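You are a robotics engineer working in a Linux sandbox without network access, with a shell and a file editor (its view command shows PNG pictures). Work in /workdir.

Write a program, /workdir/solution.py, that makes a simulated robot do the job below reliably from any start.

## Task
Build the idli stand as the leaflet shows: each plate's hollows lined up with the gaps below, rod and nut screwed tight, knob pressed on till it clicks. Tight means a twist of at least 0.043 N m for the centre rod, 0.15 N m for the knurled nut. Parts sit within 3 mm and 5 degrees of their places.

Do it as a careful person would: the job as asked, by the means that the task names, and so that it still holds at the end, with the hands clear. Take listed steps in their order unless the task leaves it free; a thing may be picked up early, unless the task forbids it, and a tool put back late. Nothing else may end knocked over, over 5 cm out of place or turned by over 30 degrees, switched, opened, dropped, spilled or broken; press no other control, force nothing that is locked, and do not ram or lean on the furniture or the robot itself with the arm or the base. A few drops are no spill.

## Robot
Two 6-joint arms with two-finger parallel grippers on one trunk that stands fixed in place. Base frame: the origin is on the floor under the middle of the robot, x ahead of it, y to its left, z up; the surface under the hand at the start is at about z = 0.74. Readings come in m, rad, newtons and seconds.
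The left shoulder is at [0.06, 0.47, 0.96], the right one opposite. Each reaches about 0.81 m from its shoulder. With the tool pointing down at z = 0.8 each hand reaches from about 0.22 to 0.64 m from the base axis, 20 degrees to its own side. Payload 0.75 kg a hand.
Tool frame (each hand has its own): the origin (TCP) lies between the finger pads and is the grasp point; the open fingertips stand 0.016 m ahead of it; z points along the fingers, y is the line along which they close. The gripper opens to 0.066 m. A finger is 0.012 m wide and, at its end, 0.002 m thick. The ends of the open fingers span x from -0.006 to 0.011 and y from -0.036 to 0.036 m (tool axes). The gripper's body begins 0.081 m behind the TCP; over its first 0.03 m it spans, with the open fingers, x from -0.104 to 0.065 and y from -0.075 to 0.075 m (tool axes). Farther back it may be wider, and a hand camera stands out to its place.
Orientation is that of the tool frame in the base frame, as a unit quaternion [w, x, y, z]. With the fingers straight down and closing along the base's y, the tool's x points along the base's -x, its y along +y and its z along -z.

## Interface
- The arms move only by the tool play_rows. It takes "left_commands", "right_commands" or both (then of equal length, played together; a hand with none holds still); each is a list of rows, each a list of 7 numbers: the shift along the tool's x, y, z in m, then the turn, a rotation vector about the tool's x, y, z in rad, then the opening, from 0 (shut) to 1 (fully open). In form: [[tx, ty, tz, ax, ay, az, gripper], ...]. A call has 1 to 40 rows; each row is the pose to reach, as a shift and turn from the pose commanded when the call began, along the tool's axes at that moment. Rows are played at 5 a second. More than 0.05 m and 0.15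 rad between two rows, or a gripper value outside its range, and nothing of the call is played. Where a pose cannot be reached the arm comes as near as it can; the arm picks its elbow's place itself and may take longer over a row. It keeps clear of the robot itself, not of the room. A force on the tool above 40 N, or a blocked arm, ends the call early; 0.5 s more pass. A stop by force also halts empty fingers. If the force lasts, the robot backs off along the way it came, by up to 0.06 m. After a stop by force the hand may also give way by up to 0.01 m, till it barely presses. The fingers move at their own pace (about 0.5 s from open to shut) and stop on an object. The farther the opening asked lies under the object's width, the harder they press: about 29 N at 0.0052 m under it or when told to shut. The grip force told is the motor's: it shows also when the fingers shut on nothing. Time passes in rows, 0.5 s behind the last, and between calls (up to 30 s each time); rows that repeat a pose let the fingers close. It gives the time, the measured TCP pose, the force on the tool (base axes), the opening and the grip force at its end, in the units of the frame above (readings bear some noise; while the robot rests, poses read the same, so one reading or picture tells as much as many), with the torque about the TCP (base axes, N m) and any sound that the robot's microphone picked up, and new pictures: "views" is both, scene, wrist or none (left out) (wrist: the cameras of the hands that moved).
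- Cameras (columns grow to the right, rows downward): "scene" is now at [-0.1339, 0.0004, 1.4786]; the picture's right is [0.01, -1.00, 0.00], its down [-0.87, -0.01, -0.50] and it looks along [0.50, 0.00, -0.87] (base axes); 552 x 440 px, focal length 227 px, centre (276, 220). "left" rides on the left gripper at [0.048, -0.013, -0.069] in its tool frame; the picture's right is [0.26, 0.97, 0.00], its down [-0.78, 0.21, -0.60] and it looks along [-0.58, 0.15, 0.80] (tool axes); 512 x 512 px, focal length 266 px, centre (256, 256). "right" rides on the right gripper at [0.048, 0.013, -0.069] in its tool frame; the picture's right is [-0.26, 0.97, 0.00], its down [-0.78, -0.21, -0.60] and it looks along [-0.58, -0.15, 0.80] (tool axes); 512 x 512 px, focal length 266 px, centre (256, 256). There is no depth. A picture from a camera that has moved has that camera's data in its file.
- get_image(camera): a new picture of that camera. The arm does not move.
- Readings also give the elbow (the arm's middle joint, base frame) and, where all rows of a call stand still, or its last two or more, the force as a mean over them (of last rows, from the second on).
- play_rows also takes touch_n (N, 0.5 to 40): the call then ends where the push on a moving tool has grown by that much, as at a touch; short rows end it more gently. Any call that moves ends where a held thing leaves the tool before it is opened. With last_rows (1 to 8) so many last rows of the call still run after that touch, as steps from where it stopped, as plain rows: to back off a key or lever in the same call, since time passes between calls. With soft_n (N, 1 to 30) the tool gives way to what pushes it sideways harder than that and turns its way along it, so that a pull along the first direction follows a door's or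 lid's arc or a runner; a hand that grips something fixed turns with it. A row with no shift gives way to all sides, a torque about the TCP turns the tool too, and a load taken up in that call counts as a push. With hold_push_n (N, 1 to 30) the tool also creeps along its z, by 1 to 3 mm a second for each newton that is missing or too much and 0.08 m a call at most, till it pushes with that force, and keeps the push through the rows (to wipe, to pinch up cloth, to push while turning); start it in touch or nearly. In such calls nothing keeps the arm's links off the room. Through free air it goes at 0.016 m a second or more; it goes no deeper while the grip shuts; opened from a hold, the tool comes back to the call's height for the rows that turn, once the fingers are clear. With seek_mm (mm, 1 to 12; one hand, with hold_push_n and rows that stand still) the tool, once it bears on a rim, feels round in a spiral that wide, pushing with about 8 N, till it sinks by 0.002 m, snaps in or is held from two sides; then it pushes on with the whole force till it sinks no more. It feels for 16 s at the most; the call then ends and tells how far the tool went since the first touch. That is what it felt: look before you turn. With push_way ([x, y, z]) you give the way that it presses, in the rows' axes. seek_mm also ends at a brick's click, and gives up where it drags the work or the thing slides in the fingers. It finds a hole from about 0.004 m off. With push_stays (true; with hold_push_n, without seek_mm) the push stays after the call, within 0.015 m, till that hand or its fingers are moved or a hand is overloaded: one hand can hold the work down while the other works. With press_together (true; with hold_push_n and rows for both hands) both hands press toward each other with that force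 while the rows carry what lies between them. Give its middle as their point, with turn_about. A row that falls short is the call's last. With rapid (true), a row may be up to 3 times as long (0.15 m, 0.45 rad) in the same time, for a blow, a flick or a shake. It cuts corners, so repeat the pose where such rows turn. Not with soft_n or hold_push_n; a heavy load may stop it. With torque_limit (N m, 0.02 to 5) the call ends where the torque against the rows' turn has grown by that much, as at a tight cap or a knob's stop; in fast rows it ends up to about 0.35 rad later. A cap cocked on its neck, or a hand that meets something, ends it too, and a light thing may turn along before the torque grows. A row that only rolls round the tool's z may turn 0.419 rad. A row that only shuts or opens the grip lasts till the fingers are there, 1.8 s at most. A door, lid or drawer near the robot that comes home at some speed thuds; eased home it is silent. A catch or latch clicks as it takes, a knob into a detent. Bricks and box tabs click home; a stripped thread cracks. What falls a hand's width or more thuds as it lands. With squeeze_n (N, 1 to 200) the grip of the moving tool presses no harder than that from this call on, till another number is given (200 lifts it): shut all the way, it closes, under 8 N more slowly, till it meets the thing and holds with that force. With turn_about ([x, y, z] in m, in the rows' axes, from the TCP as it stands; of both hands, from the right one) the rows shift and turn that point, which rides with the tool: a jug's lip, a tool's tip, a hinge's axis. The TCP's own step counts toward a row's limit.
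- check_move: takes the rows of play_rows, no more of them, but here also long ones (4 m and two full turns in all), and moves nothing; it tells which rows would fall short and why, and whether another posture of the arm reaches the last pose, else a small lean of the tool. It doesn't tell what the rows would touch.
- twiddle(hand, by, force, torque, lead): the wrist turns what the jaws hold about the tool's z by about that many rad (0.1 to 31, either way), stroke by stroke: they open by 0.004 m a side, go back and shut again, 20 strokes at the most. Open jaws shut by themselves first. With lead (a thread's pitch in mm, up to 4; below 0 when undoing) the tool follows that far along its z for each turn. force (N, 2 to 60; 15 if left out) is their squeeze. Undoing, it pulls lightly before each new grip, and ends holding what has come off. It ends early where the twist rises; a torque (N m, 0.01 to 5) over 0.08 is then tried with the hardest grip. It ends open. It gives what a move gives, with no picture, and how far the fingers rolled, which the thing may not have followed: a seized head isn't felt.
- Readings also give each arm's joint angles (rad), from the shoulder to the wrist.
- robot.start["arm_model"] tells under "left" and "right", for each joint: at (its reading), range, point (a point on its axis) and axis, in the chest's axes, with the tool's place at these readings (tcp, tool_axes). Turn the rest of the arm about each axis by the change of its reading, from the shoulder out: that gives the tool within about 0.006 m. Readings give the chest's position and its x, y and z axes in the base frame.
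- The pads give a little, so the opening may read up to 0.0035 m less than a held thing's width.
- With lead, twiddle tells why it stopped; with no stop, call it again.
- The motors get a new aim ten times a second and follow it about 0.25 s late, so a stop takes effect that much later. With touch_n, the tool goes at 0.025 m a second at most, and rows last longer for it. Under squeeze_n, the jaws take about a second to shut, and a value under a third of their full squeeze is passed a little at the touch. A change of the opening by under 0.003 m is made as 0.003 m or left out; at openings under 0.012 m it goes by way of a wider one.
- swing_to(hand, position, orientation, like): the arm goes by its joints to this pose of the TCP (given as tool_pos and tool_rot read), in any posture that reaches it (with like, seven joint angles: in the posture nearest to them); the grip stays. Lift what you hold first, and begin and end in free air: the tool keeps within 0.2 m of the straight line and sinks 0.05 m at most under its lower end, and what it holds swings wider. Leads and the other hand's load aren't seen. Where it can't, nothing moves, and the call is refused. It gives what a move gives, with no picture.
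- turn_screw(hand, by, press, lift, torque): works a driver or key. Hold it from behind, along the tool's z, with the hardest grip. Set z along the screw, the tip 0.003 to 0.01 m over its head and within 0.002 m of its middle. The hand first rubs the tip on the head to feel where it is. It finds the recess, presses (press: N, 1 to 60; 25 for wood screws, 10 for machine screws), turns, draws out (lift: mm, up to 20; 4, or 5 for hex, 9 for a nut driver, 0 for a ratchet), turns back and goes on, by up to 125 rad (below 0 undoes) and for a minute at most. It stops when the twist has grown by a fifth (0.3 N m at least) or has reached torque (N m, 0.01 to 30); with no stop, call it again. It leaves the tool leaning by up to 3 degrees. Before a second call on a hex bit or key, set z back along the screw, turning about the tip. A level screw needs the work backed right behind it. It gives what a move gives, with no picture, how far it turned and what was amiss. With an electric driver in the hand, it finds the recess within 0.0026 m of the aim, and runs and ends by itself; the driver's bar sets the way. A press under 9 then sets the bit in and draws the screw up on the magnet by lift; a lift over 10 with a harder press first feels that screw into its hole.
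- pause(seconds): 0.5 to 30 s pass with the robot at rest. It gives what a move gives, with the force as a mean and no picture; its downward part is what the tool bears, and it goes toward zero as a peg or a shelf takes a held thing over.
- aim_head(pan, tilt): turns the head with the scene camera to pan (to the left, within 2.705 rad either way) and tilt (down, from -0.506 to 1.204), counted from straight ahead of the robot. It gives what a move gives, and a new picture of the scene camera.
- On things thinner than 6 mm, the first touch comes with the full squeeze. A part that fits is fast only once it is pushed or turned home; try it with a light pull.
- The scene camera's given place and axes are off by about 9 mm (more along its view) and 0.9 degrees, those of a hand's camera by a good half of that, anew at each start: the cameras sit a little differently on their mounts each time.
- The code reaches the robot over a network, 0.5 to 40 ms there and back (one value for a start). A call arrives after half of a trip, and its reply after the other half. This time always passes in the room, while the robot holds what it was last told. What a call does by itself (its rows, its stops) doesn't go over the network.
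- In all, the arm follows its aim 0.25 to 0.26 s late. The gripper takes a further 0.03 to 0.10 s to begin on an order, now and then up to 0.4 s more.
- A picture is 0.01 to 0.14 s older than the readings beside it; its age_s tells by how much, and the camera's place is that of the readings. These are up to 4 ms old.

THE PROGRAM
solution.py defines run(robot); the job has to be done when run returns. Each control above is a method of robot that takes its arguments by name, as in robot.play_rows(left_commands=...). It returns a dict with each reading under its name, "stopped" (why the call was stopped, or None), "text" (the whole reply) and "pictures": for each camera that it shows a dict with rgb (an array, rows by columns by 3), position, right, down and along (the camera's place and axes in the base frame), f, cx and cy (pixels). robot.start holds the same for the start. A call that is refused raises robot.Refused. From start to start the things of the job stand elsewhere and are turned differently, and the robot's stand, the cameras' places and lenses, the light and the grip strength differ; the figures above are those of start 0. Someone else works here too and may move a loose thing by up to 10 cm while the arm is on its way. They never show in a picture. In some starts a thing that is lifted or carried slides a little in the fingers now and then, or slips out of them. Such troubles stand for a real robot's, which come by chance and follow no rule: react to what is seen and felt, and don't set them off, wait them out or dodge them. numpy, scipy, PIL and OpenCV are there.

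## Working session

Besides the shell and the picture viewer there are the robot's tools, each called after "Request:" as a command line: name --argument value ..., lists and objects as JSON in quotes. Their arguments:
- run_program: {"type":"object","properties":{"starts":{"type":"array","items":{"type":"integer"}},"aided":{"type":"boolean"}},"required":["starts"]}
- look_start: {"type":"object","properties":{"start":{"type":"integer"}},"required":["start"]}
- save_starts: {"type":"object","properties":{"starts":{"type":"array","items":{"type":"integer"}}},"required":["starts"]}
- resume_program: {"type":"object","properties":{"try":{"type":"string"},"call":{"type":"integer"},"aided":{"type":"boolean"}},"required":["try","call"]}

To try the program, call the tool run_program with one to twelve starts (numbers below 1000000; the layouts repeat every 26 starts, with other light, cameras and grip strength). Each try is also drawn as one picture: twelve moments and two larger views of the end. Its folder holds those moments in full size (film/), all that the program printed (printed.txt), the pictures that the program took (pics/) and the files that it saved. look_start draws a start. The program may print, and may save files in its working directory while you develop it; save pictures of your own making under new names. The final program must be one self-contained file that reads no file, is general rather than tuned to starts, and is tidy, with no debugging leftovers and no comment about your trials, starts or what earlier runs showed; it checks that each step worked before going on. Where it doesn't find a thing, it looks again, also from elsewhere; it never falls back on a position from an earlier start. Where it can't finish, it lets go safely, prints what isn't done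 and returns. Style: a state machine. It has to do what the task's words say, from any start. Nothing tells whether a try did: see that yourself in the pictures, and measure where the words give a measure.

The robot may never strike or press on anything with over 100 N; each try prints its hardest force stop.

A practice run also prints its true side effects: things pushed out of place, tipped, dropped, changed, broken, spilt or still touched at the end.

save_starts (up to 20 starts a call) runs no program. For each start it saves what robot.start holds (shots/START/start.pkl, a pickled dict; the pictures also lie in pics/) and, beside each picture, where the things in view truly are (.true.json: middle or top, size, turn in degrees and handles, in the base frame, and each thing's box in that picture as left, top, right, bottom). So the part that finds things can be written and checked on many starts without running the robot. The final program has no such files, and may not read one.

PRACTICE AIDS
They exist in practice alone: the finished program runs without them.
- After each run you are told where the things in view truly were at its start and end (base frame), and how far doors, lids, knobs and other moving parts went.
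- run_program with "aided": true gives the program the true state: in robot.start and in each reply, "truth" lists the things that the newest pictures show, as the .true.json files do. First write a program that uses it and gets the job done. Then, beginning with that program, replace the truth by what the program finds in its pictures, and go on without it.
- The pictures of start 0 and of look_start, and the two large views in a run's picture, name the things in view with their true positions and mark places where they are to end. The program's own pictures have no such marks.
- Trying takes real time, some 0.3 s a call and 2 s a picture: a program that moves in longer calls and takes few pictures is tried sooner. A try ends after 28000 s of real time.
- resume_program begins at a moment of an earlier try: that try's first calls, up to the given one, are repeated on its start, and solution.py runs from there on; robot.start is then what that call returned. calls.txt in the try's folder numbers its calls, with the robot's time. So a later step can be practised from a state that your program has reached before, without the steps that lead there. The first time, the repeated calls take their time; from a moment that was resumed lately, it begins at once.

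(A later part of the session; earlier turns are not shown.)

```bash
cd /workdir && cat src/00_head.py src/10_kin.py src/15_view.py src/20_arm.py
```

```text
"""Builds the idli stand of the leaflet with two soft-jointed arms."""
import copy
from dataclasses import dataclass

import cv2
import numpy as np
from scipy import ndimage
from scipy.optimize import least_squares
from scipy.spatial.transform import Rotation

MM = 1e-3
DEG = np.pi / 180
UP = np.array([0.0, 0.0, 1.0])
SIDES = ("left", "right")


# ---------------------------------------------------------------- geometry

def unit(v):
    return v / (np.linalg.norm(v, axis=-1, keepdims=True) + 1e-12)


def wrap(angle, period=2 * np.pi):
    return (angle + period / 2) % period - period / 2


def rot_y(a):
    c, s = np.cos(a), np.sin(a)
    return np.array([[c, 0, s], [0, 1, 0], [-s, 0, c]])


def rot_z(a):
    c, s = np.cos(a), np.sin(a)
    return np.array([[c, -s, 0], [s, c, 0], [0, 0, 1]])


def rot_of(vector):
    return cv2.Rodrigues(np.asarray(vector, float))[0]


def vector_of(rot):
    return Rotation.from_matrix(rot).as_rotvec()


def angle_between(a, b):
    return float(np.arccos(np.clip(unit(a) @ unit(b), -1, 1)))


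def turn_onto(a, b):
    """The smallest rotation that takes direction a to direction b."""
    return rot_of(unit(np.cross(a, b)) * angle_between(a, b))


def heading(angle):
    return np.array([np.cos(angle), np.sin(angle), 0.0])


def bearing(v):
    return float(np.arctan2(v[1], v[0]))


def flat(v):
    """Length of the level part of v."""
    return np.hypot(v[..., 0], v[..., 1])


def at_height(p, z):
    return np.array([p[0], p[1], z])


def tool_rot(yaw, tilt=0.0, roll=0.0):
    """Fingers down, then tipped by tilt so that they point toward yaw."""
    return rot_z(yaw) @ rot_y(np.pi - tilt) @ rot_z(roll)


# -------------------------------------------------------------- kinematics

SHOULDER = {"left": np.array([0.06, 0.47, 0.96]), "right": np.array([0.06, -0.47, 0.96])}
JOINT_SIGN = {"left": np.array([-1.0, 1, 1, -1, 1, -1]), "right": np.ones(6)}
UPPER_ARM = np.array([0.05955, 0.0, 0.3])
FOREARM, HAND = 0.3, 0.1997
JOINT_MIN = np.array([-2.9, -1.7, 0.45, -2.6, 0.22, -2.9])   # clear of stops and singularities
JOINT_MAX = np.array([2.9, 1.16, 2.9, 2.6, 2.1, 2.9])


def chain(side, q):
    """Tool position and rotation, and a point and the axis of every joint."""
    a = q * JOINT_SIGN[side]
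    base = rot_z(a[0])
    upper = base @ rot_y(a[1])
    fore = upper @ rot_y(a[2])
    rolled = fore @ rot_z(a[3])
    rot = rolled @ rot_y(a[4]) @ rot_z(a[5])
    shoulder = SHOULDER[side]
    elbow = shoulder + upper @ UPPER_ARM
    wrist = elbow + fore[:, 2] * FOREARM
    points = np.array([shoulder, shoulder, elbow, wrist, wrist, wrist])
    axes = np.array([UP, base[:, 1], base[:, 1], fore[:, 2], rolled[:, 1], rot[:, 2]])
    return wrist + rot[:, 2] * HAND, rot, points, axes * JOINT_SIGN[side][:, None]


def forward(side, q):
    return chain(side, q)[:2]


def jacobian(side, q, point=np.zeros(3)):
    """Motion of a point of the tool, and the tool's turn, per joint."""
    pos, rot, points, axes = chain(side, q)
    return np.vstack([np.cross(axes, pos + rot @ point - points).T, axes.T])


def inverse(side, pos, rot):
    """Joint angles with the elbow up and the wrist bent down; None if out of reach."""
    wrist = pos - rot[:, 2] * HAND - SHOULDER[side]
    upper, crank = np.linalg.norm(UPPER_ARM), np.arctan2(UPPER_ARM[0], UPPER_ARM[2])
    cosine = (wrist @ wrist - upper ** 2 - FOREARM ** 2) / (2 * upper * FOREARM)
    if abs(cosine) > 1:
        return None
    bend = np.arccos(cosine)
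    lean = np.arctan2(flat(wrist), wrist[2]) - np.arctan2(FOREARM * np.sin(bend), upper + FOREARM * cosine)
    m = (rot_z(bearing(wrist)) @ rot_y(lean + bend)).T @ rot
    q = [bearing(wrist), lean - crank, bend + crank, np.arctan2(m[1, 2], m[0, 2]),
         np.arccos(np.clip(m[2, 2], -1, 1)), np.arctan2(m[2, 1], -m[2, 0])]
    return np.array(q) * JOINT_SIGN[side]


def shoulder_load(side, q):
    """Torque of the arm's own weight about the shoulder, N m."""
    pos, _, points, _ = chain(side, q)
    out = heading(q[0] * JOINT_SIGN[side][0])
    return float((np.array([points[2], points[4], pos]) - points[0]) @ out @ [8.1, 8.1, 3.3])


def joint_slack(side, q):
    """How far each joint sags under its command, and half the band that friction leaves it."""
    load = shoulder_load(side, q)
    sag = np.array([0, 1.0 + 2.4 * load, 9.0, 0, 1.5, 0]) * 1e-3
    band = np.array([2.2, 4.5 + 1.25 * abs(load), 7.0, 2.5, 3.2, 2.5]) * 1e-3
    return sag, band


# ---------------------------------------------------------------- pictures

def camera_axes(picture):
    u, _, v = np.linalg.svd([picture["right"], picture["down"], picture["along"]])
    return u @ v


def sample(image, pixels):
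    """The image's values at these pixel positions."""
    pixels = np.asarray(pixels, np.float32) - 0.5
    grid = pixels.reshape(-1, pixels.shape[-2], 2)
    values = cv2.remap(image, grid[..., 0], grid[..., 1], cv2.INTER_LINEAR, borderMode=cv2.BORDER_REPLICATE)
    return values.reshape(pixels.shape[:-1] + image.shape[2:])


def rising_edges(image, pixels, normals, reach):
    """Along each normal, the offset and the slope of the steepest rise."""
    steps = np.arange(-reach - 1, reach + 1.01, 0.5)
    values = sample(image, pixels[:, None] + normals[:, None] * steps[:, None])
    slopes = values[:, 2:] - values[:, :-2]
    best = slopes[:, 1:-1].argmax(1) + 1
    before, peak, after = (slopes[np.arange(len(best)), best + k] for k in (-1, 0, 1))
    fraction = np.clip((before - after) / (2 * (before - 2 * peak + after) - 1e-9), -1, 1)
    return steps[best + 1] + 0.5 * fraction, peak


class View:
    """A picture and the pose of its camera."""

    def __init__(self, picture, pos, axes):
        self.rgb = picture["rgb"]
        self.f, self.centre = picture["f"], np.array([picture["cx"], picture["cy"]])
        self.pos, self.axes = pos, axes
        self.arm = self.q = self.hidden = None
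        self.maps = {}

    def project(self, points):
        local = (points - self.pos) @ self.axes.T
        return self.centre + self.f * local[..., :2] / np.maximum(local[..., 2:], 1e-3)

    def shows(self, points, margin=3):
        pixels = self.project(points)
        return np.all((pixels > margin) & (pixels < 2 * self.centre - margin), axis=-1)

    def colours(self):
        """The picture without its camera's colour cast."""
        return (self.rgb * self.arm.gains).astype(np.float32)

    def rays(self, pixels):
        level = (np.asarray(pixels) - self.centre) / self.f
        return level @ self.axes[:2] + self.axes[2]

    def at_level(self, pixels, z):
        """Where the rays through these pixels meet the height z."""
        rays = self.rays(pixels)
        return self.pos + rays * (z - self.pos[2]) / np.minimum(rays[..., 2:], -1e-3)


# -------------------------------------------------------------------- arms

FULL_OPENING = 0.066


class Trouble(Exception):
    """A step did not go as planned."""


class Arm:
    """One arm, moved in true poses: it makes up for joint offsets, sag and friction."""

    def __init__(self, robot, side):
        self.robot, self.side = robot, side
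        self.offsets = np.zeros(6)           # true joint angles less the readings
        self.base_error = np.zeros(6)        # the shoulder's shift and turn, base frame
        self.mount_error = np.zeros(6)       # the camera's shift and turn, tool frame
        self.opening = FULL_OPENING
        self.trim = np.zeros((2, 6))         # learnt corrections to both edges of the friction band
        self.way = np.zeros(6)               # the edge that each joint is on, from -1 to 1
        self.sounds = []
        self.note(robot.start)
        self.aim = self.q.copy()
        self.command = forward(side, self.q)
        camera = robot.start["pictures"][side]
        pos, rot = self.command
        self.mount = rot.T @ (camera["position"] - pos), camera_axes(camera) @ rot
        self.gains = np.ones(3)              # these undo the camera's colour cast
        self.fingers = None                  # the pixels that the open fingers cover

    def note(self, reply):
        """Take in the readings of a reply."""
        side = self.side
        self.reply = reply
        q = np.delete(np.array(reply[side + "_joint angles"]), 2)
        pos, rot = forward(side, q)
        w, x, y, z = reply[side + "_tool_rot"]
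        turn = vector_of(Rotation.from_quat([x, y, z, w]).as_matrix() @ rot.T)
        weight = np.r_[[1 / 0.1e-3] * 3, [1 / 0.8e-3] * 3, [1 / 0.8e-3] * 6]
        rows = np.vstack([jacobian(side, q), np.eye(6)]) * weight[:, None]
        miss = np.r_[reply[side + "_tool_pos"] - pos, turn, np.zeros(6)] * weight
        self.q = q + np.linalg.lstsq(rows, miss, rcond=None)[0]
        self.pos, self.rot = self.pose_at(self.q)
        self.gap = reply[side + "_finger_gap"]
        self.force = np.array(reply.get(side + "_mean force", reply[side + "_wrist_force"]))
        self.torque = np.array(reply[side + "_ft_torque"])
        return reply

    def links_at(self, q):
        """At these readings: the true places of the elbow, the wrist and the tool, and the tool's rotation."""
        pos, rot, points, _ = chain(self.side, q + self.offsets)
        tilt, shoulder = rot_of(self.base_error[3:]), SHOULDER[self.side]
        return (np.array([points[2], points[4], pos]) - shoulder) @ tilt.T + shoulder + self.base_error[:3], tilt @ rot

    def pose_at(self, q):
        places, rot = self.links_at(q)
        return places[2], rot

    def joints_for(self, pos, rot):
        """The readings at which the tool truly has this pose; None if out of reach."""
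        tilt, shoulder = rot_of(self.base_error[3:]), SHOULDER[self.side]
        q = inverse(self.side, (pos - shoulder - self.base_error[:3]) @ tilt + shoulder, tilt.T @ rot)
        if q is None:
            return None
        q = q - self.offsets
        return q if np.all(q > JOINT_MIN) and np.all(q < JOINT_MAX) else None

    def point(self, local):
        """Where a point that rides with the tool is now."""
        return self.pos + self.rot @ local

    def sync(self):
        """Make the command a known one again, where the arm stands."""
        sag, _ = joint_slack(self.side, self.q)
        q = self.q - sag
        pos, rot = forward(self.side, q)
        x, y, z, w = Rotation.from_matrix(rot).as_quat()
        self.note(self.robot.swing_to(hand=self.side, position=pos.tolist(), orientation=[w, x, y, z],
                                      like=np.insert(q, 2, 0).tolist()))
        self.command, self.aim = (pos, rot), self.q.copy()
        self.way[:], self.trim[:] = 0, 0

    def send(self, poses, **options):
        """Play commanded poses as rows."""
        for first in range(0, len(poses), 40):
            part = poses[first:first + 40]
            pos, rot = self.command
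            rows = [[*(rot.T @ (p - pos)).tolist(), *vector_of(rot.T @ r).tolist(),
                     float(np.clip(self.opening / FULL_OPENING, 0, 1))] for p, r in part]
            reply = self.note(self.robot.play_rows(**{self.side + "_commands": rows}, **options))
            self.command = part[-1]
            if reply["stopped"]:
                self.command, self.aim = forward(self.side, self.q), self.q.copy()
                self.way[:] = 0
                break
        return reply

    def command_for(self, q):
        sag, band = joint_slack(self.side, q)
        trim = (self.trim[0] * (1 - self.way) + self.trim[1] * (1 + self.way)) / 2
        return forward(self.side, q - sag + band * self.way + trim)

    def follow(self, path, hold=1, **options):
        """Go through these joint readings, one a row."""
        poses = []
        for q in path:
            self.way = np.clip(self.way + (q - self.aim) / 0.6e-3, -1, 1)
            self.aim = q
            poses.append(self.command_for(q))
        reply = self.send(poses + poses[-1:] * hold, **options)
        return reply

    def learn(self, gain=0.7):
        """After a move through free air: correct the band's edges by what the joints fell short."""
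        miss = gain * np.clip(self.aim - self.q, -0.015, 0.015)
        self.trim[0] += miss * (self.way < -0.99)
        self.trim[1] += miss * (self.way > 0.99)
        self.aim = self.q.copy()

    def joint_path(self, start, goal, step=0.028):
        """Rows of a move that is straight in the joints."""
        poses = [forward(self.side, start + (goal - start) * t) for t in np.linspace(0, 1, 9)]
        shift = max(np.linalg.norm(a[0] - b[0]) for a, b in zip(poses, poses[1:]))
        turn = max(np.linalg.norm(vector_of(a[1].T @ b[1])) for a, b in zip(poses, poses[1:]))
        count = int(8 * max(shift / step, turn / (3.4 * step), np.abs(goal - start).max() / (40 * step))) + 1
        return [start + (goal - start) * (k + 1) / count for k in range(count)]

    def line_path(self, start, pos, rot, step=0.02):
        """Rows of a straight move of the tool; None if it leaves the reach."""
        p0, r0 = self.pose_at(start)
        turn = vector_of(r0.T @ rot)
        count = int(max(np.linalg.norm(pos - p0) / step, np.linalg.norm(turn) / (4 * step))) + 1
        path = [start]
        for t in np.arange(1, count + 1) / count:
            q = self.joints_for(p0 + (pos - p0) * t, r0 @ rot_of(turn * t))
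                return None
            path.append(q)
        return path[1:]

    def line(self, pos, rot, step=0.02, hold=1, free=True, **options):
        path = self.line_path(self.aim, pos, rot, step)
        if path is None:
            raise Trouble("a straight move is out of reach")
        reply = self.follow(path, hold, **options)
        if free:
            self.learn()
        return reply

    def settle(self, pos, rot, within=(0.6 * MM, 0.6 * MM, 1.0 * MM), tries=8):
        """Bring the tool onto a pose by small steps, sparing reversals of the heavy joints."""
        within = np.asarray(within)
        for _ in range(tries):
            miss = pos - self.pos
            if np.all(np.abs(miss) < within):
                break
            weight = np.r_[2 / within, [1 / (0.5 * DEG)] * 3]
            rows = jacobian(self.side, self.q + self.offsets) * weight[:, None]
            wanted = np.r_[miss, vector_of(rot @ self.rot.T)] * weight
            ease = np.full(6, 10e-3)
            band = joint_slack(self.side, self.q)[1]
            for _ in range(3):
                step = np.linalg.lstsq(np.vstack([rows, np.diag(1 / ease)]), np.r_[wanted, np.zeros(6)], rcond=None)[0]
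                ease = np.where(step * self.way < 0, np.minimum(ease, 2e-5 / band), ease)
            moving = np.abs(step) > 0.5e-3
            turned = moving & (np.sign(step) != self.way)
            self.way = np.where(moving, np.sign(step), self.way)
            self.trim[(self.way > 0).astype(int), range(6)] -= 0.1 * band * self.way * turned
            self.aim = self.q + step * moving
            self.follow([self.aim])
            self.learn()
        return pos - self.pos

    def rest(self, rows=2):
        return self.send([self.command] * rows)

    def grip(self, opening, rows=3, **options):
        self.opening = opening
        return self.send([self.command] * rows, **options)

    def camera_at(self, q):
        pos, rot = self.pose_at(q)
        place, axes = self.camera_in_tool()
        return pos + rot @ place, axes @ rot.T

    def camera_in_tool(self):
        return self.mount[0] + self.mount_error[:3], rot_of(self.mount_error[3:]) @ self.mount[1]

    def look(self):
        """Hold still and take a picture."""
        picture = self.send([self.command], views="wrist")["pictures"][self.side]
        view = View(picture, *self.camera_at(self.q))
        view.arm, view.q, view.hidden = self, self.q.copy(), self.fingers
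        return view
```

```bash
cd /workdir && cat src/30_calib.py src/35_parts.py
```

```text
# ------------------------------------------------------------- calibration

TABLE_Z, BOARD_Z = 0.740, 0.752
FELT_HALF = np.array([0.1655, 0.4255])
FELT_COLOUR = np.array([50.0, 76.0, 57.0])
PARKED = np.array([-0.15, -0.6, 2.0, 0.0, 1.5, 0.0])
SURVEY = np.array([[-0.57, 0.21, 1.34, 0.73, 1.83, 0.60], [0.37, 0.50, 0.75, 0.53, 1.93, 0.50],
                   [0.83, 0.23, 1.24, -0.06, 1.26, 2.20], [0.67, -0.07, 1.80, 0.50, 1.59, 1.00],
                   [0.82, 0.22, 1.35, -0.60, 1.18, -1.00], [0.55, 0.47, 0.95, -0.69, 1.91, -1.67],
                   [0.03, 0.23, 1.24, -0.03, 1.19, -2.20], [0.27, 0.36, 1.11, -0.61, 1.65, -0.92]])


def greenness(rgb):
    return (rgb[..., 1] - rgb[..., 0]) / (rgb[..., 1] + rgb[..., 0] + 10)


def colour_gains(views, board):
    """Factors that give the felt its true colour in the pictures of one camera."""
    grid = np.mgrid[-0.8:0.81:0.05, -0.9:0.91:0.025].reshape(2, -1).T * FELT_HALF
    points = at_height(board, BOARD_Z) + grid @ rot_z(board[2]).T[:2]
    colours = np.vstack([sample(view.rgb, view.project(points))[view.shows(points)] for view in views]).astype(float)
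    colours = colours[colours.sum(1) > 0.5 * np.median(colours.sum(1))]
    green = greenness(colours)
    return FELT_COLOUR / np.median(colours[green > np.median(green)], axis=0)


def felt_edges(rgb):
    """Pixels where the green felt ends on wood."""
    smooth = cv2.GaussianBlur(rgb, (0, 0), 0.8)
    green = greenness(smooth)
    mask = cv2.morphologyEx((green > 0.02).astype(np.uint8), cv2.MORPH_OPEN, np.ones((3, 3), np.uint8))
    outlines = [c[:, 0] for c in cv2.findContours(mask, cv2.RETR_EXTERNAL, cv2.CHAIN_APPROX_NONE)[0] if len(c) > 60]
    if not outlines:
        return np.zeros((0, 2))
    pixels = np.concatenate(outlines)[::4] + 0.5
    soft = cv2.GaussianBlur(green, (0, 0), 1.5)
    normals = -unit(sample(np.dstack(np.gradient(soft)[::-1]), pixels))
    across = pixels[:, None] + normals[:, None] * np.arange(-4, 5)[:, None]
    shade = sample(green, across)
    good = ((shade[:, 0] > 0.06) & (shade[:, -1] < -0.06) & (sample(smooth.sum(2), across).min(1) > 70)
            & (pixels.min(1) > 6) & np.all(pixels < np.array(rgb.shape[1::-1]) - 6, axis=1))
    offsets, _ = rising_edges(smooth[..., 0] - smooth[..., 1], pixels, normals, 2.5)
    return (pixels + normals * offsets[:, None])[good]


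def felt_misses(view, pixels, board):
    """How far, in pixels, each point lies from the nearest of the felt's four edges."""
    rays, axes, middle = view.rays(pixels), rot_z(board[2]).T, at_height(board, BOARD_Z)
    planes = np.array([np.cross(middle + sign * FELT_HALF[k] * axes[k] - view.pos, axes[1 - k])
                       for k in (0, 1) for sign in (-1, 1)])
    misses = rays @ planes.T * view.f / flat(planes @ view.axes.T)
    return misses[np.arange(len(rays)), np.abs(misses).argmin(1)]


def find_board(view):
    """The board's rough place (x, y, turn) in the scene picture; None if it doesn't show."""
    smooth = cv2.GaussianBlur(view.rgb.astype(np.float32), (0, 0), 0.8)
    mask = (greenness(smooth) > 0.08) & (smooth[..., 1] > 1.08 * smooth[..., 2])
    points = view.at_level(np.argwhere(ndimage.binary_opening(mask))[:, ::-1] + 0.5, BOARD_Z)
    points = points[(np.abs(points[:, 0] - 0.5) < 0.35) & (np.abs(points[:, 1]) < 0.7)]
    if len(points) < 500:
        return None
    return np.r_[np.percentile(points[:, :2], [1, 99], axis=0).mean(0), 0.0]


FINGER_TIP = np.array([[-1.7, 33, 16], [9.3, 35, 16]]) * MM    # two corners of an open finger
FINGER_BACK = np.array([[-0.39, 0.115, -1], [0.2, 0.46, -1]])  # the ways its edges run from them


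def hand_view(view):
    """The same camera, placed in the tool frame."""
    local = copy.copy(view)
    local.pos, local.axes = view.arm.camera_in_tool()
    return local


def finger_mask(view):
    """The pixels that the open fingers cover."""
    mask = np.zeros(view.rgb.shape[:2], np.uint8)
    for side in (-1, 1):
        corners = np.vstack([FINGER_TIP, FINGER_TIP + FINGER_BACK * 0.092]) * [1, side, 1]
        cv2.fillConvexPoly(mask, cv2.convexHull(hand_view(view).project(corners).astype(np.int32)), 1)
    return ndimage.binary_dilation(mask, iterations=5)


def finger_outline(views):
    """Points on the open fingers' edges, where these pictures show them, and the edges' normals."""
    steps = [(np.array([1, 0, 0]), t) for t in (2, 3.5, 5, 6.5)] + [(FINGER_BACK[0], t) for t in (6, 12, 18, 24)]
    points, ahead = (np.array([(FINGER_TIP[0] + way * (t + more) * MM) * [1, side, 1]
                               for side in (-1, 1) for way, t in steps]) for more in (0, 1))
    view = hand_view(views[0])
    pixels = view.project(points)
    normals = unit(view.project(ahead) - pixels)[:, ::-1] * [1, -1]
    inner = view.project(points * [0, 1, 0] + [0.004, 0, 0.006])
    normals *= np.sign(((pixels - inner) * normals).sum(1))[:, None]
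    mean = np.mean([v.rgb.sum(2) for v in views], axis=0).astype(np.float32)
    offsets, _ = rising_edges(cv2.GaussianBlur(mean, (0, 0), 1), pixels, normals, 14)
    return points, pixels + normals * offsets[:, None], normals


def calibrate(views, board):
    """Fit joint offsets, shoulders, camera mounts and the board's place to the felt's edges and the fingers.

    Returns the board's place and the usual miss in pixels.
    """
    own = {view.arm: [v for v in views if v.arm is view.arm] for view in views}
    for arm in own:
        arm.gains = colour_gains(own[arm], board)
    edges = [felt_edges(view.colours()) for view in views]
    per_arm = [0.04] * 6 + [0.003] * 3 + [0.008, 0.008, 1e-6] + [0.008] * 3 + [0.01] * 3
    spread = np.array(per_arm * len(own) + [0.03, 0.03, 0.02])
    fingers = {}

    def misses(x):
        for arm, errors in zip(own, (x * spread)[:-3].reshape(-1, 3, 6)):
            arm.offsets, arm.base_error, arm.mount_error = errors
        result = [x]
        for view, pixels in zip(views, edges):
            view.pos, view.axes = view.arm.camera_at(view.q)
            result.append(felt_misses(view, pixels, board + (x * spread)[-3:]))
        for arm, (points, pixels, normals) in fingers.items():
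            result.append(((hand_view(own[arm][0]).project(points) - pixels) * normals).sum(1))
        return np.concatenate(result)

    x = np.zeros(len(spread))
    for scale in (10, 3, None, 3, 0.7):
        if scale is None:
            fingers.update({arm: finger_outline(own[arm]) for arm in own})
        else:
            x = least_squares(misses, x, loss="cauchy", f_scale=scale, max_nfev=10).x
            miss = misses(x)
    for arm in own:
        arm.fingers = finger_mask(own[arm][0])
        arm.note(arm.reply)
    for view in views:
        view.hidden = view.arm.fingers
    return board + (x * spread)[-3:], float(np.median(np.abs(miss)))


# ------------------------------------------------------------------- parts

def ring(count):
    """Level unit vectors, evenly spread."""
    angles = (np.arange(count) + 0.5) * 2 * np.pi / count
    return np.c_[np.cos(angles), np.sin(angles), np.zeros(count)]


def edge_rows(points, first, second, length, crease=True, hole=False):
    """Edge points, each with the normals of the two faces that meet there and the length it stands for."""
    rows = np.zeros((len(points), 12))
    rows[:, :3], rows[:, 3:6], rows[:, 6:9], rows[:, 9:] = points * MM, first, second, (length, crease, hole)
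    return rows


def turned_edges(profile, sides=True):
    """The edges of a turned part; its profile (radius, z in mm) runs from the hole's top round to its bottom."""
    profile = np.array(profile, float)
    normals = unit(np.diff(profile, axis=0)[:, ::-1] * [-1, 1])
    normals = np.vstack([[-1, 0], normals, [-1, 0]])
    rows = []
    for k, (r, z) in enumerate(profile):
        face, other = (normals[k], normals[k + 1]) if k else (normals[1], normals[0])
        last = k == len(profile) - 1
        if r > 0 and (k == 0 or last or face[0] * other[1] - face[1] * other[0] < 0):
            out = ring(int(8 * np.sqrt(r)))
            rows.append(edge_rows(out * r + UP * z, out * face[0] + UP * face[1], out * other[0] + UP * other[1],
                                  2 * np.pi * r / len(out), hole=k == 0 or last))
        if sides and not last and other[0] > 0.9 and k:
            out, half = ring(20), rot_z(np.pi / 20)
            for t in (0.2, 0.5, 0.8):
                r1, z1 = profile[k] + t * (profile[k + 1] - profile[k])
                rows.append(edge_rows(out * r1 * 1.005 + UP * z1, out @ half, out @ half.T,
                                      (z - profile[k + 1, 1]) / 3, crease=False))
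    return np.vstack(rows)


def thrice(rows):
    """The same edges at every third of a turn."""
    return np.vstack([np.c_[(rows[:, :9].reshape(-1, 3) @ rot_z(a).T).reshape(-1, 9), rows[:, 9:]]
                      for a in np.arange(3) * 120 * DEG])


def rim_edges(radius, z, count, hole=False, length=None):
    """The rim of a face that looks up."""
    out = ring(count)
    return edge_rows(out * radius + UP * z, UP, -out if hole else out, length or 2 * np.pi * radius / count, hole=hole)


def plate_edges():
    """The rim, the hub and the steam holes, which lie between the hollows."""
    holes = np.vstack([[0, 0, 0], ring(6) * 8]) + [-52, 0, -4.7]
    dots = [edge_rows(centre + ring(4) * 1.4, UP, -ring(4), 4.0, hole=True) for centre in holes]
    return np.vstack([rim_edges(4.2, 5.6, 12, hole=True), rim_edges(11, 5.6, 20),
                      rim_edges(74, -3.4, 54, length=3.5), thrice(np.vstack(dots))])


def foot_edges():
    """The top edges of the hub and the legs."""
    leg = [edge_rows(np.array([[x, side * 10, -7.3] for x in range(20, 67, 5)]), UP, [0, side, 0], 5.0) for side in (-1, 1)]
    leg.append(edge_rows(np.array([[68, y, -7.3] for y in (-7.5, -2.5, 2.5, 7.5)]), UP, [1, 0, 0], 5.0))
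    return np.vstack([rim_edges(3.9, 6, 12, hole=True), rim_edges(12.2, 6, 24), thrice(np.vstack(leg))])


@dataclass(frozen=True, eq=False)
class Kind:
    """A sort of part. Its origin is the middle of the cylinder that the fingers hold."""
    name: str
    finish: str              # steel, brass, black or wood
    edges: np.ndarray
    radius: float            # of that cylinder
    below: float             # from the origin down to the face that seats on the stand
    above: float             # from the origin up to the top
    rest: float              # height of the origin over what the part stands on
    extent: float            # radius of the whole part
    period: float = 0.0      # turn after which it looks the same; 0 if round
    two_ways: bool = False   # fits either way up


FOOT = Kind("foot", "steel", foot_edges(), 12 * MM, 22 * MM, 6 * MM, 22 * MM, 70 * MM, 120 * DEG)
PLATE = Kind("plate", "steel", plate_edges(), 11 * MM, 6 * MM, 6 * MM, 18 * MM, 73 * MM, 120 * DEG)
ROD = Kind("rod", "steel", turned_edges([(0, 35), (3, 35), (3, 23), (4, 23), (4, -130), (0, -130)], False),
           4 * MM, 150 * MM, 35 * MM, 150 * MM, 10 * MM)
SOCKET = Kind("socket", "wood", turned_edges([(9.7, 9), (18.1, 9), (18.1, -9), (0, -9)]),
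              18 * MM, 9 * MM, 9 * MM, 9 * MM, 18 * MM)
SLEEVE = Kind("sleeve", "brass", turned_edges([(4.2, 7.4), (7.9, 7.4), (7.9, -7.4), (4.2, -7.4)]),
              8 * MM, 7.5 * MM, 7.5 * MM, 7.5 * MM, 8 * MM, two_ways=True)
WASHER = Kind("washer", "steel", turned_edges([(4.5, 1), (11, 1), (11, -1), (4.5, -1)], False),
              11 * MM, 1 * MM, 1 * MM, 1 * MM, 11 * MM, two_ways=True)
NUT = Kind("nut", "steel", turned_edges([(4, 4.7), (14, 4.7), (14, -4), (8, -4), (8, -7.5), (4, -7.5)], False),
           14 * MM, 7.5 * MM, 4.5 * MM, 7.5 * MM, 14 * MM)
KNOB = Kind("knob", "black", turned_edges([(0, 7), (12, 7), (15, 4), (15, -4.5), (8.6, -6.5), (8.6, -20.5), (3, -20.5)]),
            15 * MM, 20.5 * MM, 6.5 * MM, 20.5 * MM, 15 * MM)


class Part:
    """One thing and its pose; the frame's z is its axis, its x points to a leg or a hollow."""

    def __init__(self, kind, pos, rot=None):
        self.kind, self.pos, self.rot = kind, np.array(pos, float), np.eye(3) if rot is None else rot
        self.score = self.match = 0.0        # how well it showed when last seen: in mm of edge, and out of 1

    @property
    def axis(self):
        return self.rot[:, 2]

    @property
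    def yaw(self):
        return bearing(self.rot[:, 0])

    def spheres(self):
        """Spheres (x, y, z, radius) that fill the part, in its own frame."""
        if self.kind is PLATE:
            sheet = np.vstack([ring(24) * 0.063, ring(14) * 0.044, ring(8) * 0.024]) - 0.008 * UP
            return np.vstack([np.c_[sheet, [0.012] * 46], [0, 0, -0.004, 0.012]])
        if self.kind is FOOT:
            legs = [[*(r * heading(a)[:2]), -0.015, 0.012] for r in (0.022, 0.035, 0.048, 0.06) for a in np.arange(3) * 120 * DEG]
            return np.array(legs + [[0, 0, -0.005, 0.013]])
        if self.kind is ROD:
            return np.array([[0, 0, z, 0.007] for z in np.linspace(-0.143, 0.03, 13)])
        return np.array([[0, 0, 0, self.kind.radius + 2 * MM]])

    def columns(self):
        """Upright cylinders (x, y, radius, top) that cover the part."""
        if self.kind is ROD and self.axis[2] > 0.9:
            return np.array([[*self.pos[:2], 0.006, self.pos[2] + ROD.above]])
        spheres = self.spheres()
        centres = self.pos + spheres[:, :3] @ self.rot.T
        rise = 0.3 if self.kind in (PLATE, FOOT) else 1.0
        tops = centres[:, 2] + spheres[:, 3] * np.r_[[rise] * (len(spheres) - 1), 0.9]
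        return np.c_[centres[:, :2], spheres[:, 3], tops]


LEAFLET_TOP, PEG_TOP = 1.03, 0.764


class World:
    """The board and what lies about on it."""

    def __init__(self, board):
        self.board = board
        self.loose = []                      # parts that lie about
        self.built = []                      # parts of the stand, from the foot up
        self.posts = np.zeros((0, 4))        # the leaflet, the pegs and the rod's socket, as columns
        self.front = 0.0                     # x of the table's front edge

    def on_board(self, points, margin=0.0):
        local = (points[..., :2] - self.board[:2]) @ rot_z(self.board[2])[:2, :2]
        return np.all(np.abs(local) < FELT_HALF + 4 * MM + margin, axis=-1)

    def floor(self, points, margin=0.0):
        return np.where(self.on_board(points, margin), BOARD_Z, TABLE_Z)

    def resting(self, kind, place, rot):
        """Such a part at this place, let down till it touches the board or the table."""
        if kind.period:
            return Part(kind, at_height(place, self.floor(place) + kind.rest), rot)
        points = kind.edges[:, :3] @ rot.T + at_height(place, 0)
        return Part(kind, at_height(place, (self.floor(points) - points[:, 2]).max()), rot)

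    def columns(self, ignore=()):
        return np.vstack([self.posts] + [p.columns() for p in self.loose + self.built if p not in ignore])

    def room(self, spheres, columns):
        """The least distance of these spheres from the table and the columns."""
        centres, radii = spheres[:, :3], spheres[:, 3]
        floor = centres[:, 2] - self.floor(centres, 2 * MM)
        aside = np.maximum(flat(centres[:, None, :2] - columns[:, :2]) - columns[:, 2], 0)
        things = np.hypot(aside, np.maximum(centres[:, 2:] - columns[:, 3], 0)).min(1, initial=1.0)
        return float((np.minimum(floor, things) - radii).min())
```

```bash
cd /workdir && cat src/37_fit.py src/38_find.py src/40_route.py
```

```text
# ---------------------------------------------------- fitting parts to views

RANDOM = np.random.default_rng(0)


def ramp(value, zero, one):
    return np.clip((value - zero) / (one - zero), 0, 1)


def layers(view, finish):
    """Three maps of a picture: how much it looks like this finish, its brightness, and where it is unhidden."""
    if finish not in view.maps:
        colours = cv2.GaussianBlur(view.colours(), (0, 0), 0.7) / FELT_COLOUR[1]
        red, green, blue = np.moveaxis(colours, 2, 0)
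        most = colours.max(2)
        grey = ramp((most - colours.min(2)) / (most + 0.1), 0.27, 0.12)
        likeness = {"steel": lambda: np.maximum(grey * ramp(most, 0.55, 1.0), view.rgb.min(2) > 240),
                    "black": lambda: np.maximum(grey * ramp(most, 2.0, 1.4), ramp(most, 0.55, 0.35)),
                    "brass": lambda: ramp((blue + 0.05) / (green + 0.05), 0.66, 0.52),
                    "wood": lambda: ramp((red - green) / (red + green + 0.1), -0.08, 0.08)
                    * ramp((blue + 0.05) / (green + 0.05), 0.5, 0.62) * (1 - grey)}[finish]()
        clear = np.zeros(most.shape)
        clear[2:-2, 2:-2] = ~view.hidden[2:-2, 2:-2]
        view.maps[finish] = np.dstack([likeness, colours.mean(2), clear]).astype(np.float32)
    return view.maps[finish]


def outline(kind, view, positions, rots):
    """A part's edges in a picture, for many poses: pixels, normals, visible lengths and steps in likeness.

    Bare steel shows its own colour only where it mirrors what is above it.
    """
    edges = kind.edges
    points, first, second = edges[:, :3], edges[:, 3:6], edges[:, 6:9]
    crease, hole = edges[:, 10] > 0, edges[:, 11] > 0
    eye = np.einsum("pji,pj->pi", rots, view.pos - positions)
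    sight = unit(eye[:, None] - points)
    facing = [(sight * normal).sum(2) for normal in (first, second)]
    seen = [facing[0] > 0.03, (facing[1] > 0.03) & ~hole]
    shows = np.where(crease, seen[0] | seen[1], seen[0] ^ seen[1])
    if kind in (NUT, KNOB):
        reach = -points[:, 2] / np.where(np.abs(sight[..., 2]) > 1e-6, sight[..., 2], 1e-6)
        shows &= (reach < 0) | (flat(points + sight * reach[..., None]) > kind.radius - 0.5 * MM)
    if kind.finish == "steel":
        rise = np.einsum("pni,pi->pn", sight, rots[:, 2])
        seen = [s * ramp(2 * f * (rots[:, 2] @ n.T) - rise, -0.1, 0.2) for s, f, n in zip(seen, facing, (first, second))]
    across = np.cross(unit(np.cross(first, second)), sight)
    to_camera = view.axes @ rots
    local = (points - eye[:, None]) @ to_camera.transpose(0, 2, 1)
    level = local[..., :2] / np.maximum(local[..., 2:], 1e-3)
    turned = across @ to_camera.transpose(0, 2, 1)
    normals = unit(turned[..., :2] - level * turned[..., 2:])
    lengths = shows * edges[:, 9] * np.linalg.norm(across, axis=2)
    return view.centre + view.f * level, normals, lengths, seen[0] * 1.0 - seen[1]


def scores(kind, views, positions, rots, reach):
    """For many poses, the length of edge that the pictures bear out, and the most that they could."""
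    gained, possible = np.zeros(len(positions)), np.zeros(len(positions))
    for view in views:
        pixels, normals, lengths, steps = outline(kind, view, positions, rots)
        gap = normals * max(1.2, reach * view.f / np.linalg.norm(positions[0] - view.pos))
        inner, outer = (sample(layers(view, kind.finish), pixels + sign * gap) for sign in (-1, 1))
        lengths = lengths * inner[..., 2] * outer[..., 2]
        contrast = np.abs(inner[..., 1] - outer[..., 1]) / (inner[..., 1] + outer[..., 1] + 0.2)
        worth = steps * (inner[..., 0] - outer[..., 0]) - 0.25 * np.abs(steps) + 0.6 * contrast / (contrast + 0.1) - 0.2
        gained += (lengths * worth).sum(1)
        possible += (lengths * (0.75 * np.abs(steps) + 0.3)).sum(1)
    return gained, possible


def moved(positions, rots, changes):
    """Poses after shifts, tips about the base's x and y, and turns about their own axes."""
    tips, turns = (Rotation.from_rotvec(changes[:, 3:] * which).as_matrix() for which in ([1, 1, 0], [0, 0, 1]))
    return positions + changes[:, :3], tips @ rots @ turns


def search(guesses, views, spread, count=400):
    """The best pose within about this spread of one of the guesses."""
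    kind, spread = guesses[0].kind, np.asarray(spread, float)
    positions, rots = np.array([g.pos for g in guesses]), np.array([g.rot for g in guesses])
    picks = np.arange(count) % len(guesses)
    changes = RANDOM.uniform(-1, 1, (count, 6)) * spread * (np.arange(count) >= len(guesses))[:, None]
    step = np.minimum(spread / 2, [2.5 * MM] * 3 + [0.2, 0.2, 0.06])
    for reach, keep in zip(np.array([2.2, 1.8, 1.5, 1.2, 1.0, 0.8, 0.6, 0.5]) * MM, (24, 16, 12, 10, 8, 6, 4, 1)):
        positions, rots = moved(positions[picks], rots[picks], changes)
        best = np.argsort(-scores(kind, views, positions, rots, reach)[0])[:keep]
        picks = np.tile(best, 120 // keep)
        changes = RANDOM.normal(size=(len(picks), 6)) * step * (reach / (2.2 * MM)) ** 1.3
        changes[:keep] = 0
    return rated(Part(kind, positions[best[0]], rots[best[0]]), views)


def rated(part, views):
    gained, possible = scores(part.kind, views, part.pos[None], part.rot[None], 0.6 * MM)
    part.score, part.match = gained[0], gained[0] / max(possible[0], 40.0)
    return part


def polish(part, views, doubt, prior=None):
    """Fit the part's edges to a fraction of a pixel; doubt says how far it may leave the prior pose."""
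    kind, prior, doubt = part.kind, prior or part, np.maximum(doubt, 1e-6)
    tip = np.cross(prior.axis, part.axis)
    change = np.r_[part.pos - prior.pos, tip[:2], vector_of((rot_of(tip) @ prior.rot).T @ part.rot)[2]]
    change = change * (doubt > 1e-6)
    nudges = np.vstack([np.zeros(6), np.eye(6) * 1e-5])
    for reach in (2.0, 1.5, 1.0):
        rows, misses, weights = [], [], []
        for view in views:
            pixels, normals, lengths, steps = outline(kind, view, *moved(prior.pos, prior.rot, change + nudges))
            image = layers(view, kind.finish)
            inner, outer = (sample(image, pixels[0] + sign * 2 * normals[0]) for sign in (-1, 1))
            way = normals[0] * np.where(outer[:, 1] > inner[:, 1], 1, -1)[:, None]
            offsets, slopes = rising_edges(image[..., 1].copy(), pixels[0], way, reach)
            strength = np.clip(slopes / (inner[:, 1] + outer[:, 1] + 0.2) / 0.05, 0, 1)
            rows.append(((pixels[1:] - pixels[0]) * way).sum(2).T / 1e-5)
            misses.append(offsets)
            weights.append(np.minimum(lengths[0], 1) * inner[:, 2] * outer[:, 2] * strength ** 2
                           * (0.3 + 0.7 * np.abs(steps[0])))
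        rows, misses, weights, step = np.vstack(rows), np.concatenate(misses), np.concatenate(weights), np.zeros(6)
        for _ in range(4):
            weighted = rows.T * weights / (1 + ((misses - rows @ step) / (0.4 * reach)) ** 2)
            step = np.linalg.solve(weighted @ rows + np.diag(doubt ** -2), weighted @ misses - change / doubt ** 2)
        change = change + step
    positions, rots = moved(prior.pos, prior.rot, change[None])
    return rated(Part(kind, positions[0], rots[0]), views)


# ------------------------------------------------------------ finding parts

CELL = 2 * MM
LYING = [rot_z(a) @ rot_y(tilt) for tilt in np.arange(30, 151, 30) * DEG for a in np.arange(12) * 30 * DEG]
UPSIDE_DOWN = rot_y(np.pi)
GREY = (WASHER, NUT, KNOB)                   # these take a close look to tell apart


class Map:
    """The table from above, put together from pictures."""
    CORNER = np.array([-0.23, -0.54])

    def __init__(self, world, views):
        self.world, self.layers, self.axes = world, {}, rot_z(world.board[2])[:2, :2]
        level = (np.moveaxis(np.mgrid[:280, :540], 0, 2) * CELL + self.CORNER) @ self.axes.T + world.board[:2]
        self.points = np.dstack([level, world.floor(level) + 12 * MM]).astype(np.float32)
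        self.sources = [(view, view.project(self.points).astype(np.float32),
                         (view.pos[2] - BOARD_Z) / ((view.pos - self.points) ** 2).sum(2)) for view in views]

    def likeness(self, finish):
        if finish not in self.layers:
            total, weights = 0.0, 1e-3
            for view, pixels, weight in self.sources:
                seen = sample(layers(view, finish), pixels)
                total, weights = total + weight * seen[..., 2] * seen[..., 0], weights + weight * seen[..., 2]
            self.layers[finish] = (total / weights).astype(np.float32)
        return self.layers[finish]

    def uncovered(self, columns, margin=3 * MM):
        free = np.ones(self.points.shape[:2], np.uint8)
        cells = ((columns[:, :2] - self.world.board[:2]) @ self.axes - self.CORNER) / CELL
        for (row, column), radius in zip(cells, (columns[:, 2] + margin) / CELL):
            cv2.circle(free, (round(column), round(row)), round(radius), 0, -1)
        return free > 0

    def spots(self, likeness, within, circles, count, least, turns=(0.0,)):
        """Up to count places, each with a turn, where this footprint of circles stands out."""
        grid = np.moveaxis(np.mgrid[-42:43, -42:43], 0, 2) * CELL
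        ratings = []
        for turn in turns:
            centres = circles[:, :2] @ rot_z(turn - self.world.board[2])[:2, :2].T
            distance = (flat(grid[:, :, None] - centres) - circles[:, 2]).min(2)
            inside, around = distance < -2 * MM, np.abs(distance - 5 * MM) < 2.5 * MM
            ratings.append(cv2.filter2D(likeness.astype(np.float32), -1, inside / inside.sum() - around / around.sum()))
        rating, found = np.max(ratings, axis=0) * within, []
        while len(found) < count and rating.max() > least:
            cell = np.unravel_index(rating.argmax(), rating.shape)
            found.append((self.points[cell].astype(float), turns[np.argmax([r[cell] for r in ratings])]))
            rating[flat(self.points - self.points[cell]) < 1.3 * (flat(circles) + circles[:, 2]).max() + 3 * MM] = 0
        return found

    def sightings(self, kind, count):
        """What looks like a part of this kind and is not a known thing."""
        world, ahead = self.world, self.points[..., 0]
        likeness = np.maximum(self.likeness("steel"), self.likeness("black")) if kind in GREY else self.likeness(kind.finish)
        likeness = likeness * self.uncovered(world.columns(), 4 * MM) * (ahead > world.front - 0.02 * (kind is SLEEVE))
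        within = world.on_board(self.points, -0.02) if kind is SOCKET else ahead < world.board[0] + 0.24
        circles = np.array([[0, 0, kind.extent + 2 * MM]]) if kind is not FOOT else Part(kind, UP).columns()
        turns = np.arange(0, 120, 8) * DEG if kind is FOOT else (0.0,)
        found = self.spots(likeness, within, circles, count, 0.3 if kind.period else 0.15, turns)
        return [world.resting(kind, place, rot_z(turn)) for place, turn in found]

    def table_front(self):
        """The x at which the wood begins."""
        wooden = np.median(self.likeness("wood"), axis=1) > 0.5
        return self.points[wooden.argmax(), :, 0].mean() + 2 * MM

    def leaflet(self):
        """Columns along the front of the tall, pale thing behind the board."""
        pale = (self.likeness("steel") > 0.5) & self.uncovered(self.world.columns(), 8 * MM)
        pale = ndimage.binary_opening(pale & (self.points[..., 0] > self.world.board[0] + FELT_HALF[0]), np.ones((12, 20)))
        fronts = [self.points[strip.argmax(), 8 * k] for k, strip in enumerate(pale.T[::8]) if strip.any()]
        return np.array([[x + 0.02, y, 0.02, LEAFLET_TOP] for x, y, _ in fronts]).reshape(-1, 4)

    def pegs(self):
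        """Columns for the small wooden pegs on the felt."""
        free = self.world.on_board(self.points, -15 * MM) & self.uncovered(self.world.columns(), 7 * MM)
        found = self.spots(self.likeness("wood"), free, np.array([[0, 0, 5 * MM]]), 12, 0.13)
        return np.array([[x, y, 4 * MM, PEG_TOP] for (x, y, _), _ in found]).reshape(-1, 4)


def best_views(views, place, count=4):
    """The nearest views that show this place."""
    def unhidden(view):
        column, row = view.project(place).astype(int)
        return not view.hidden[row, column]

    showing = [view for view in views if view.shows(place, 10) and unhidden(view)]
    return sorted(showing, key=lambda view: np.linalg.norm(view.pos - place))[:count]


def locate(world, kind, place, views, within=6 * MM):
    """The pose, among all that such a part can lie in about this place, that best explains the views."""
    upright = world.resting(kind, place, np.eye(3))
    if kind.period:
        turns = [Part(kind, upright.pos, rot_z(a)) for a in np.arange(0, 120, 5) * DEG]
        level = search(turns, views, [within, within, 0, 0, 0, 0.05], 1500)
        tipped = search([level], views, [0.004, 0.004, 0.008, 0.22, 0.22, 0.2], 1500)
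    else:
        guesses = [upright] + [Part(kind, at_height(place, PEG_TOP - 1 * MM))] * (kind is WASHER)
        level = search(guesses, views, [within, within, 0, 0, 0, 0], 300)
        guesses = guesses if kind in (WASHER, SOCKET) else [world.resting(kind, place, rot) for rot in LYING + [UPSIDE_DOWN] * 4]
        tipped = search(guesses, views, [within, within, 0.003, 0.25, 0.25, 0], 4000)
    turn = 0.1 * (kind.period > 0)
    level = polish(level, views, [0.003, 0.003, 0.4 * MM, 0, 0, turn])
    tipped = polish(tipped, views, [0.003, 0.003, 0.002, 0.1, 0.1, turn])
    return tipped if tipped.score > 1.1 * level.score + 3 else level


# ------------------------------------------------------------------ routes

GRIP = np.array([0.0035, 0.0, 0.011])        # the spot between the fingertips that holds things
HAND_BODY = np.array([[x, y, -0.098, 0.022] for x in (-0.02, 0.007) for y in (-0.058, -0.029, 0, 0.029, 0.058)]
                     + [[-0.088, y, -0.113, 0.023] for y in (-0.008, 0.008)]
                     + [[-0.062, 0, -0.134, 0.025], [0, 0, -0.125, 0.042], [0, 0, -0.16, 0.042]])
VIEW_RAY = unit(np.array([0.0, -0.45, 1.0]))  # where in the picture the fingers hide least


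def arm_spheres(arm, q, opening, load=None):
    """Spheres that fill the forearm, the hand and what it holds."""
    (elbow, wrist, pos), rot = arm.links_at(q)
    fingers = [[x, sign * (opening / 2 + y), z, r] for sign in (-1, 1) for x, y, z, r in
               ((0.003, 0.002, 0.011, 0.005), (0.001, 0.004, -0.002, 0.009),
                (-0.003, 0.009, -0.022, 0.017), (-0.006, 0.016, -0.05, 0.027))]
    camera = [0.051, arm.mount[0][1], -0.082, 0.02]
    local = np.vstack([fingers, camera, HAND_BODY] + ([] if load is None else [load]))
    forearm = [[*(wrist + (elbow - wrist) * t), 0.045] for t in np.linspace(0, 1, 7)]
    return np.vstack([np.c_[pos + local[:, :3] @ rot.T, local[:, 3]], forearm])


def raised(arm, q, z):
    """The same posture with the tool lifted to z, drawn in as far as reach demands."""
    pos, rot = arm.pose_at(q)
    inward = unit(at_height(SHOULDER[arm.side] - pos, 0))
    for back in np.arange(0, 0.2, 0.015):
        lifted = arm.joints_for(at_height(pos, max(z, pos[2])) + inward * back, rot)
        if lifted is not None and np.abs(lifted - q)[3:].max() < 1.5:
            return lifted
    lifted = q.copy()
    lifted[1] -= max(z - pos[2], 0) / flat(pos - SHOULDER[arm.side])
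    return lifted


def route(arm, world, goal, load=None):
    """Rows that take the arm to these joints clear of everything; None if there are none."""
    columns = world.columns()

    def room(q):
        return world.room(arm_spheres(arm, q, max(arm.opening, arm.gap), load), columns)

    def leg(start, end):
        if np.abs(end - start).max() < 1e-3:
            return []
        straight = arm.line_path(start, *arm.pose_at(end), step=0.028)
        return straight or arm.joint_path(start, end)

    first, last = min(room(arm.aim) - 3 * MM, 0.025), min(room(goal) - 3 * MM, 0.025)
    for z in (0.0, 0.85, 0.9, 0.96, 1.02, 1.08, 1.14, 1.2):
        up, down = raised(arm, arm.aim, z), raised(arm, goal, z)
        across = arm.joint_path(up, down)
        rise, sink = leg(arm.aim, up), leg(down, goal)
        wanted = 0.025 if z or len(across) > 3 else min(first, last)
        if (all(room(q) > wanted for q in across[:-1]) and all(room(q) > first for q in rise)
                and all(room(q) > last for q in sink)):
            return rise + across + sink
    return None


def travel(arm, world, goal, load=None):
    path = route(arm, world, goal, load)
    if path is None:
        raise Trouble("no clear way for the %s arm" % arm.side)
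    arm.trim[:] = 0
    arm.follow(path)
    arm.learn()


def viewpoints(arm, world, target, distance, lowest=35 * DEG):
    """Clear postures that look at the target, each with the direction of its view."""
    place, axes = arm.camera_in_tool()
    outward, columns, found = bearing(target - SHOULDER[arm.side]), world.columns(), []
    for yaw in outward + np.arange(-1.5, 1.51, 0.25):
        for tilt in (-0.15, 0.05, 0.25, 0.45, 0.65):
            rot = tool_rot(yaw, tilt)
            ray = rot @ (VIEW_RAY @ axes)
            q = arm.joints_for(target - ray * distance - rot @ place, rot)
            if (q is not None and -ray[2] > np.sin(lowest)
                    and world.room(arm_spheres(arm, q, FULL_OPENING), columns) > 0.02):
                found.append((q, ray))
    return found
```

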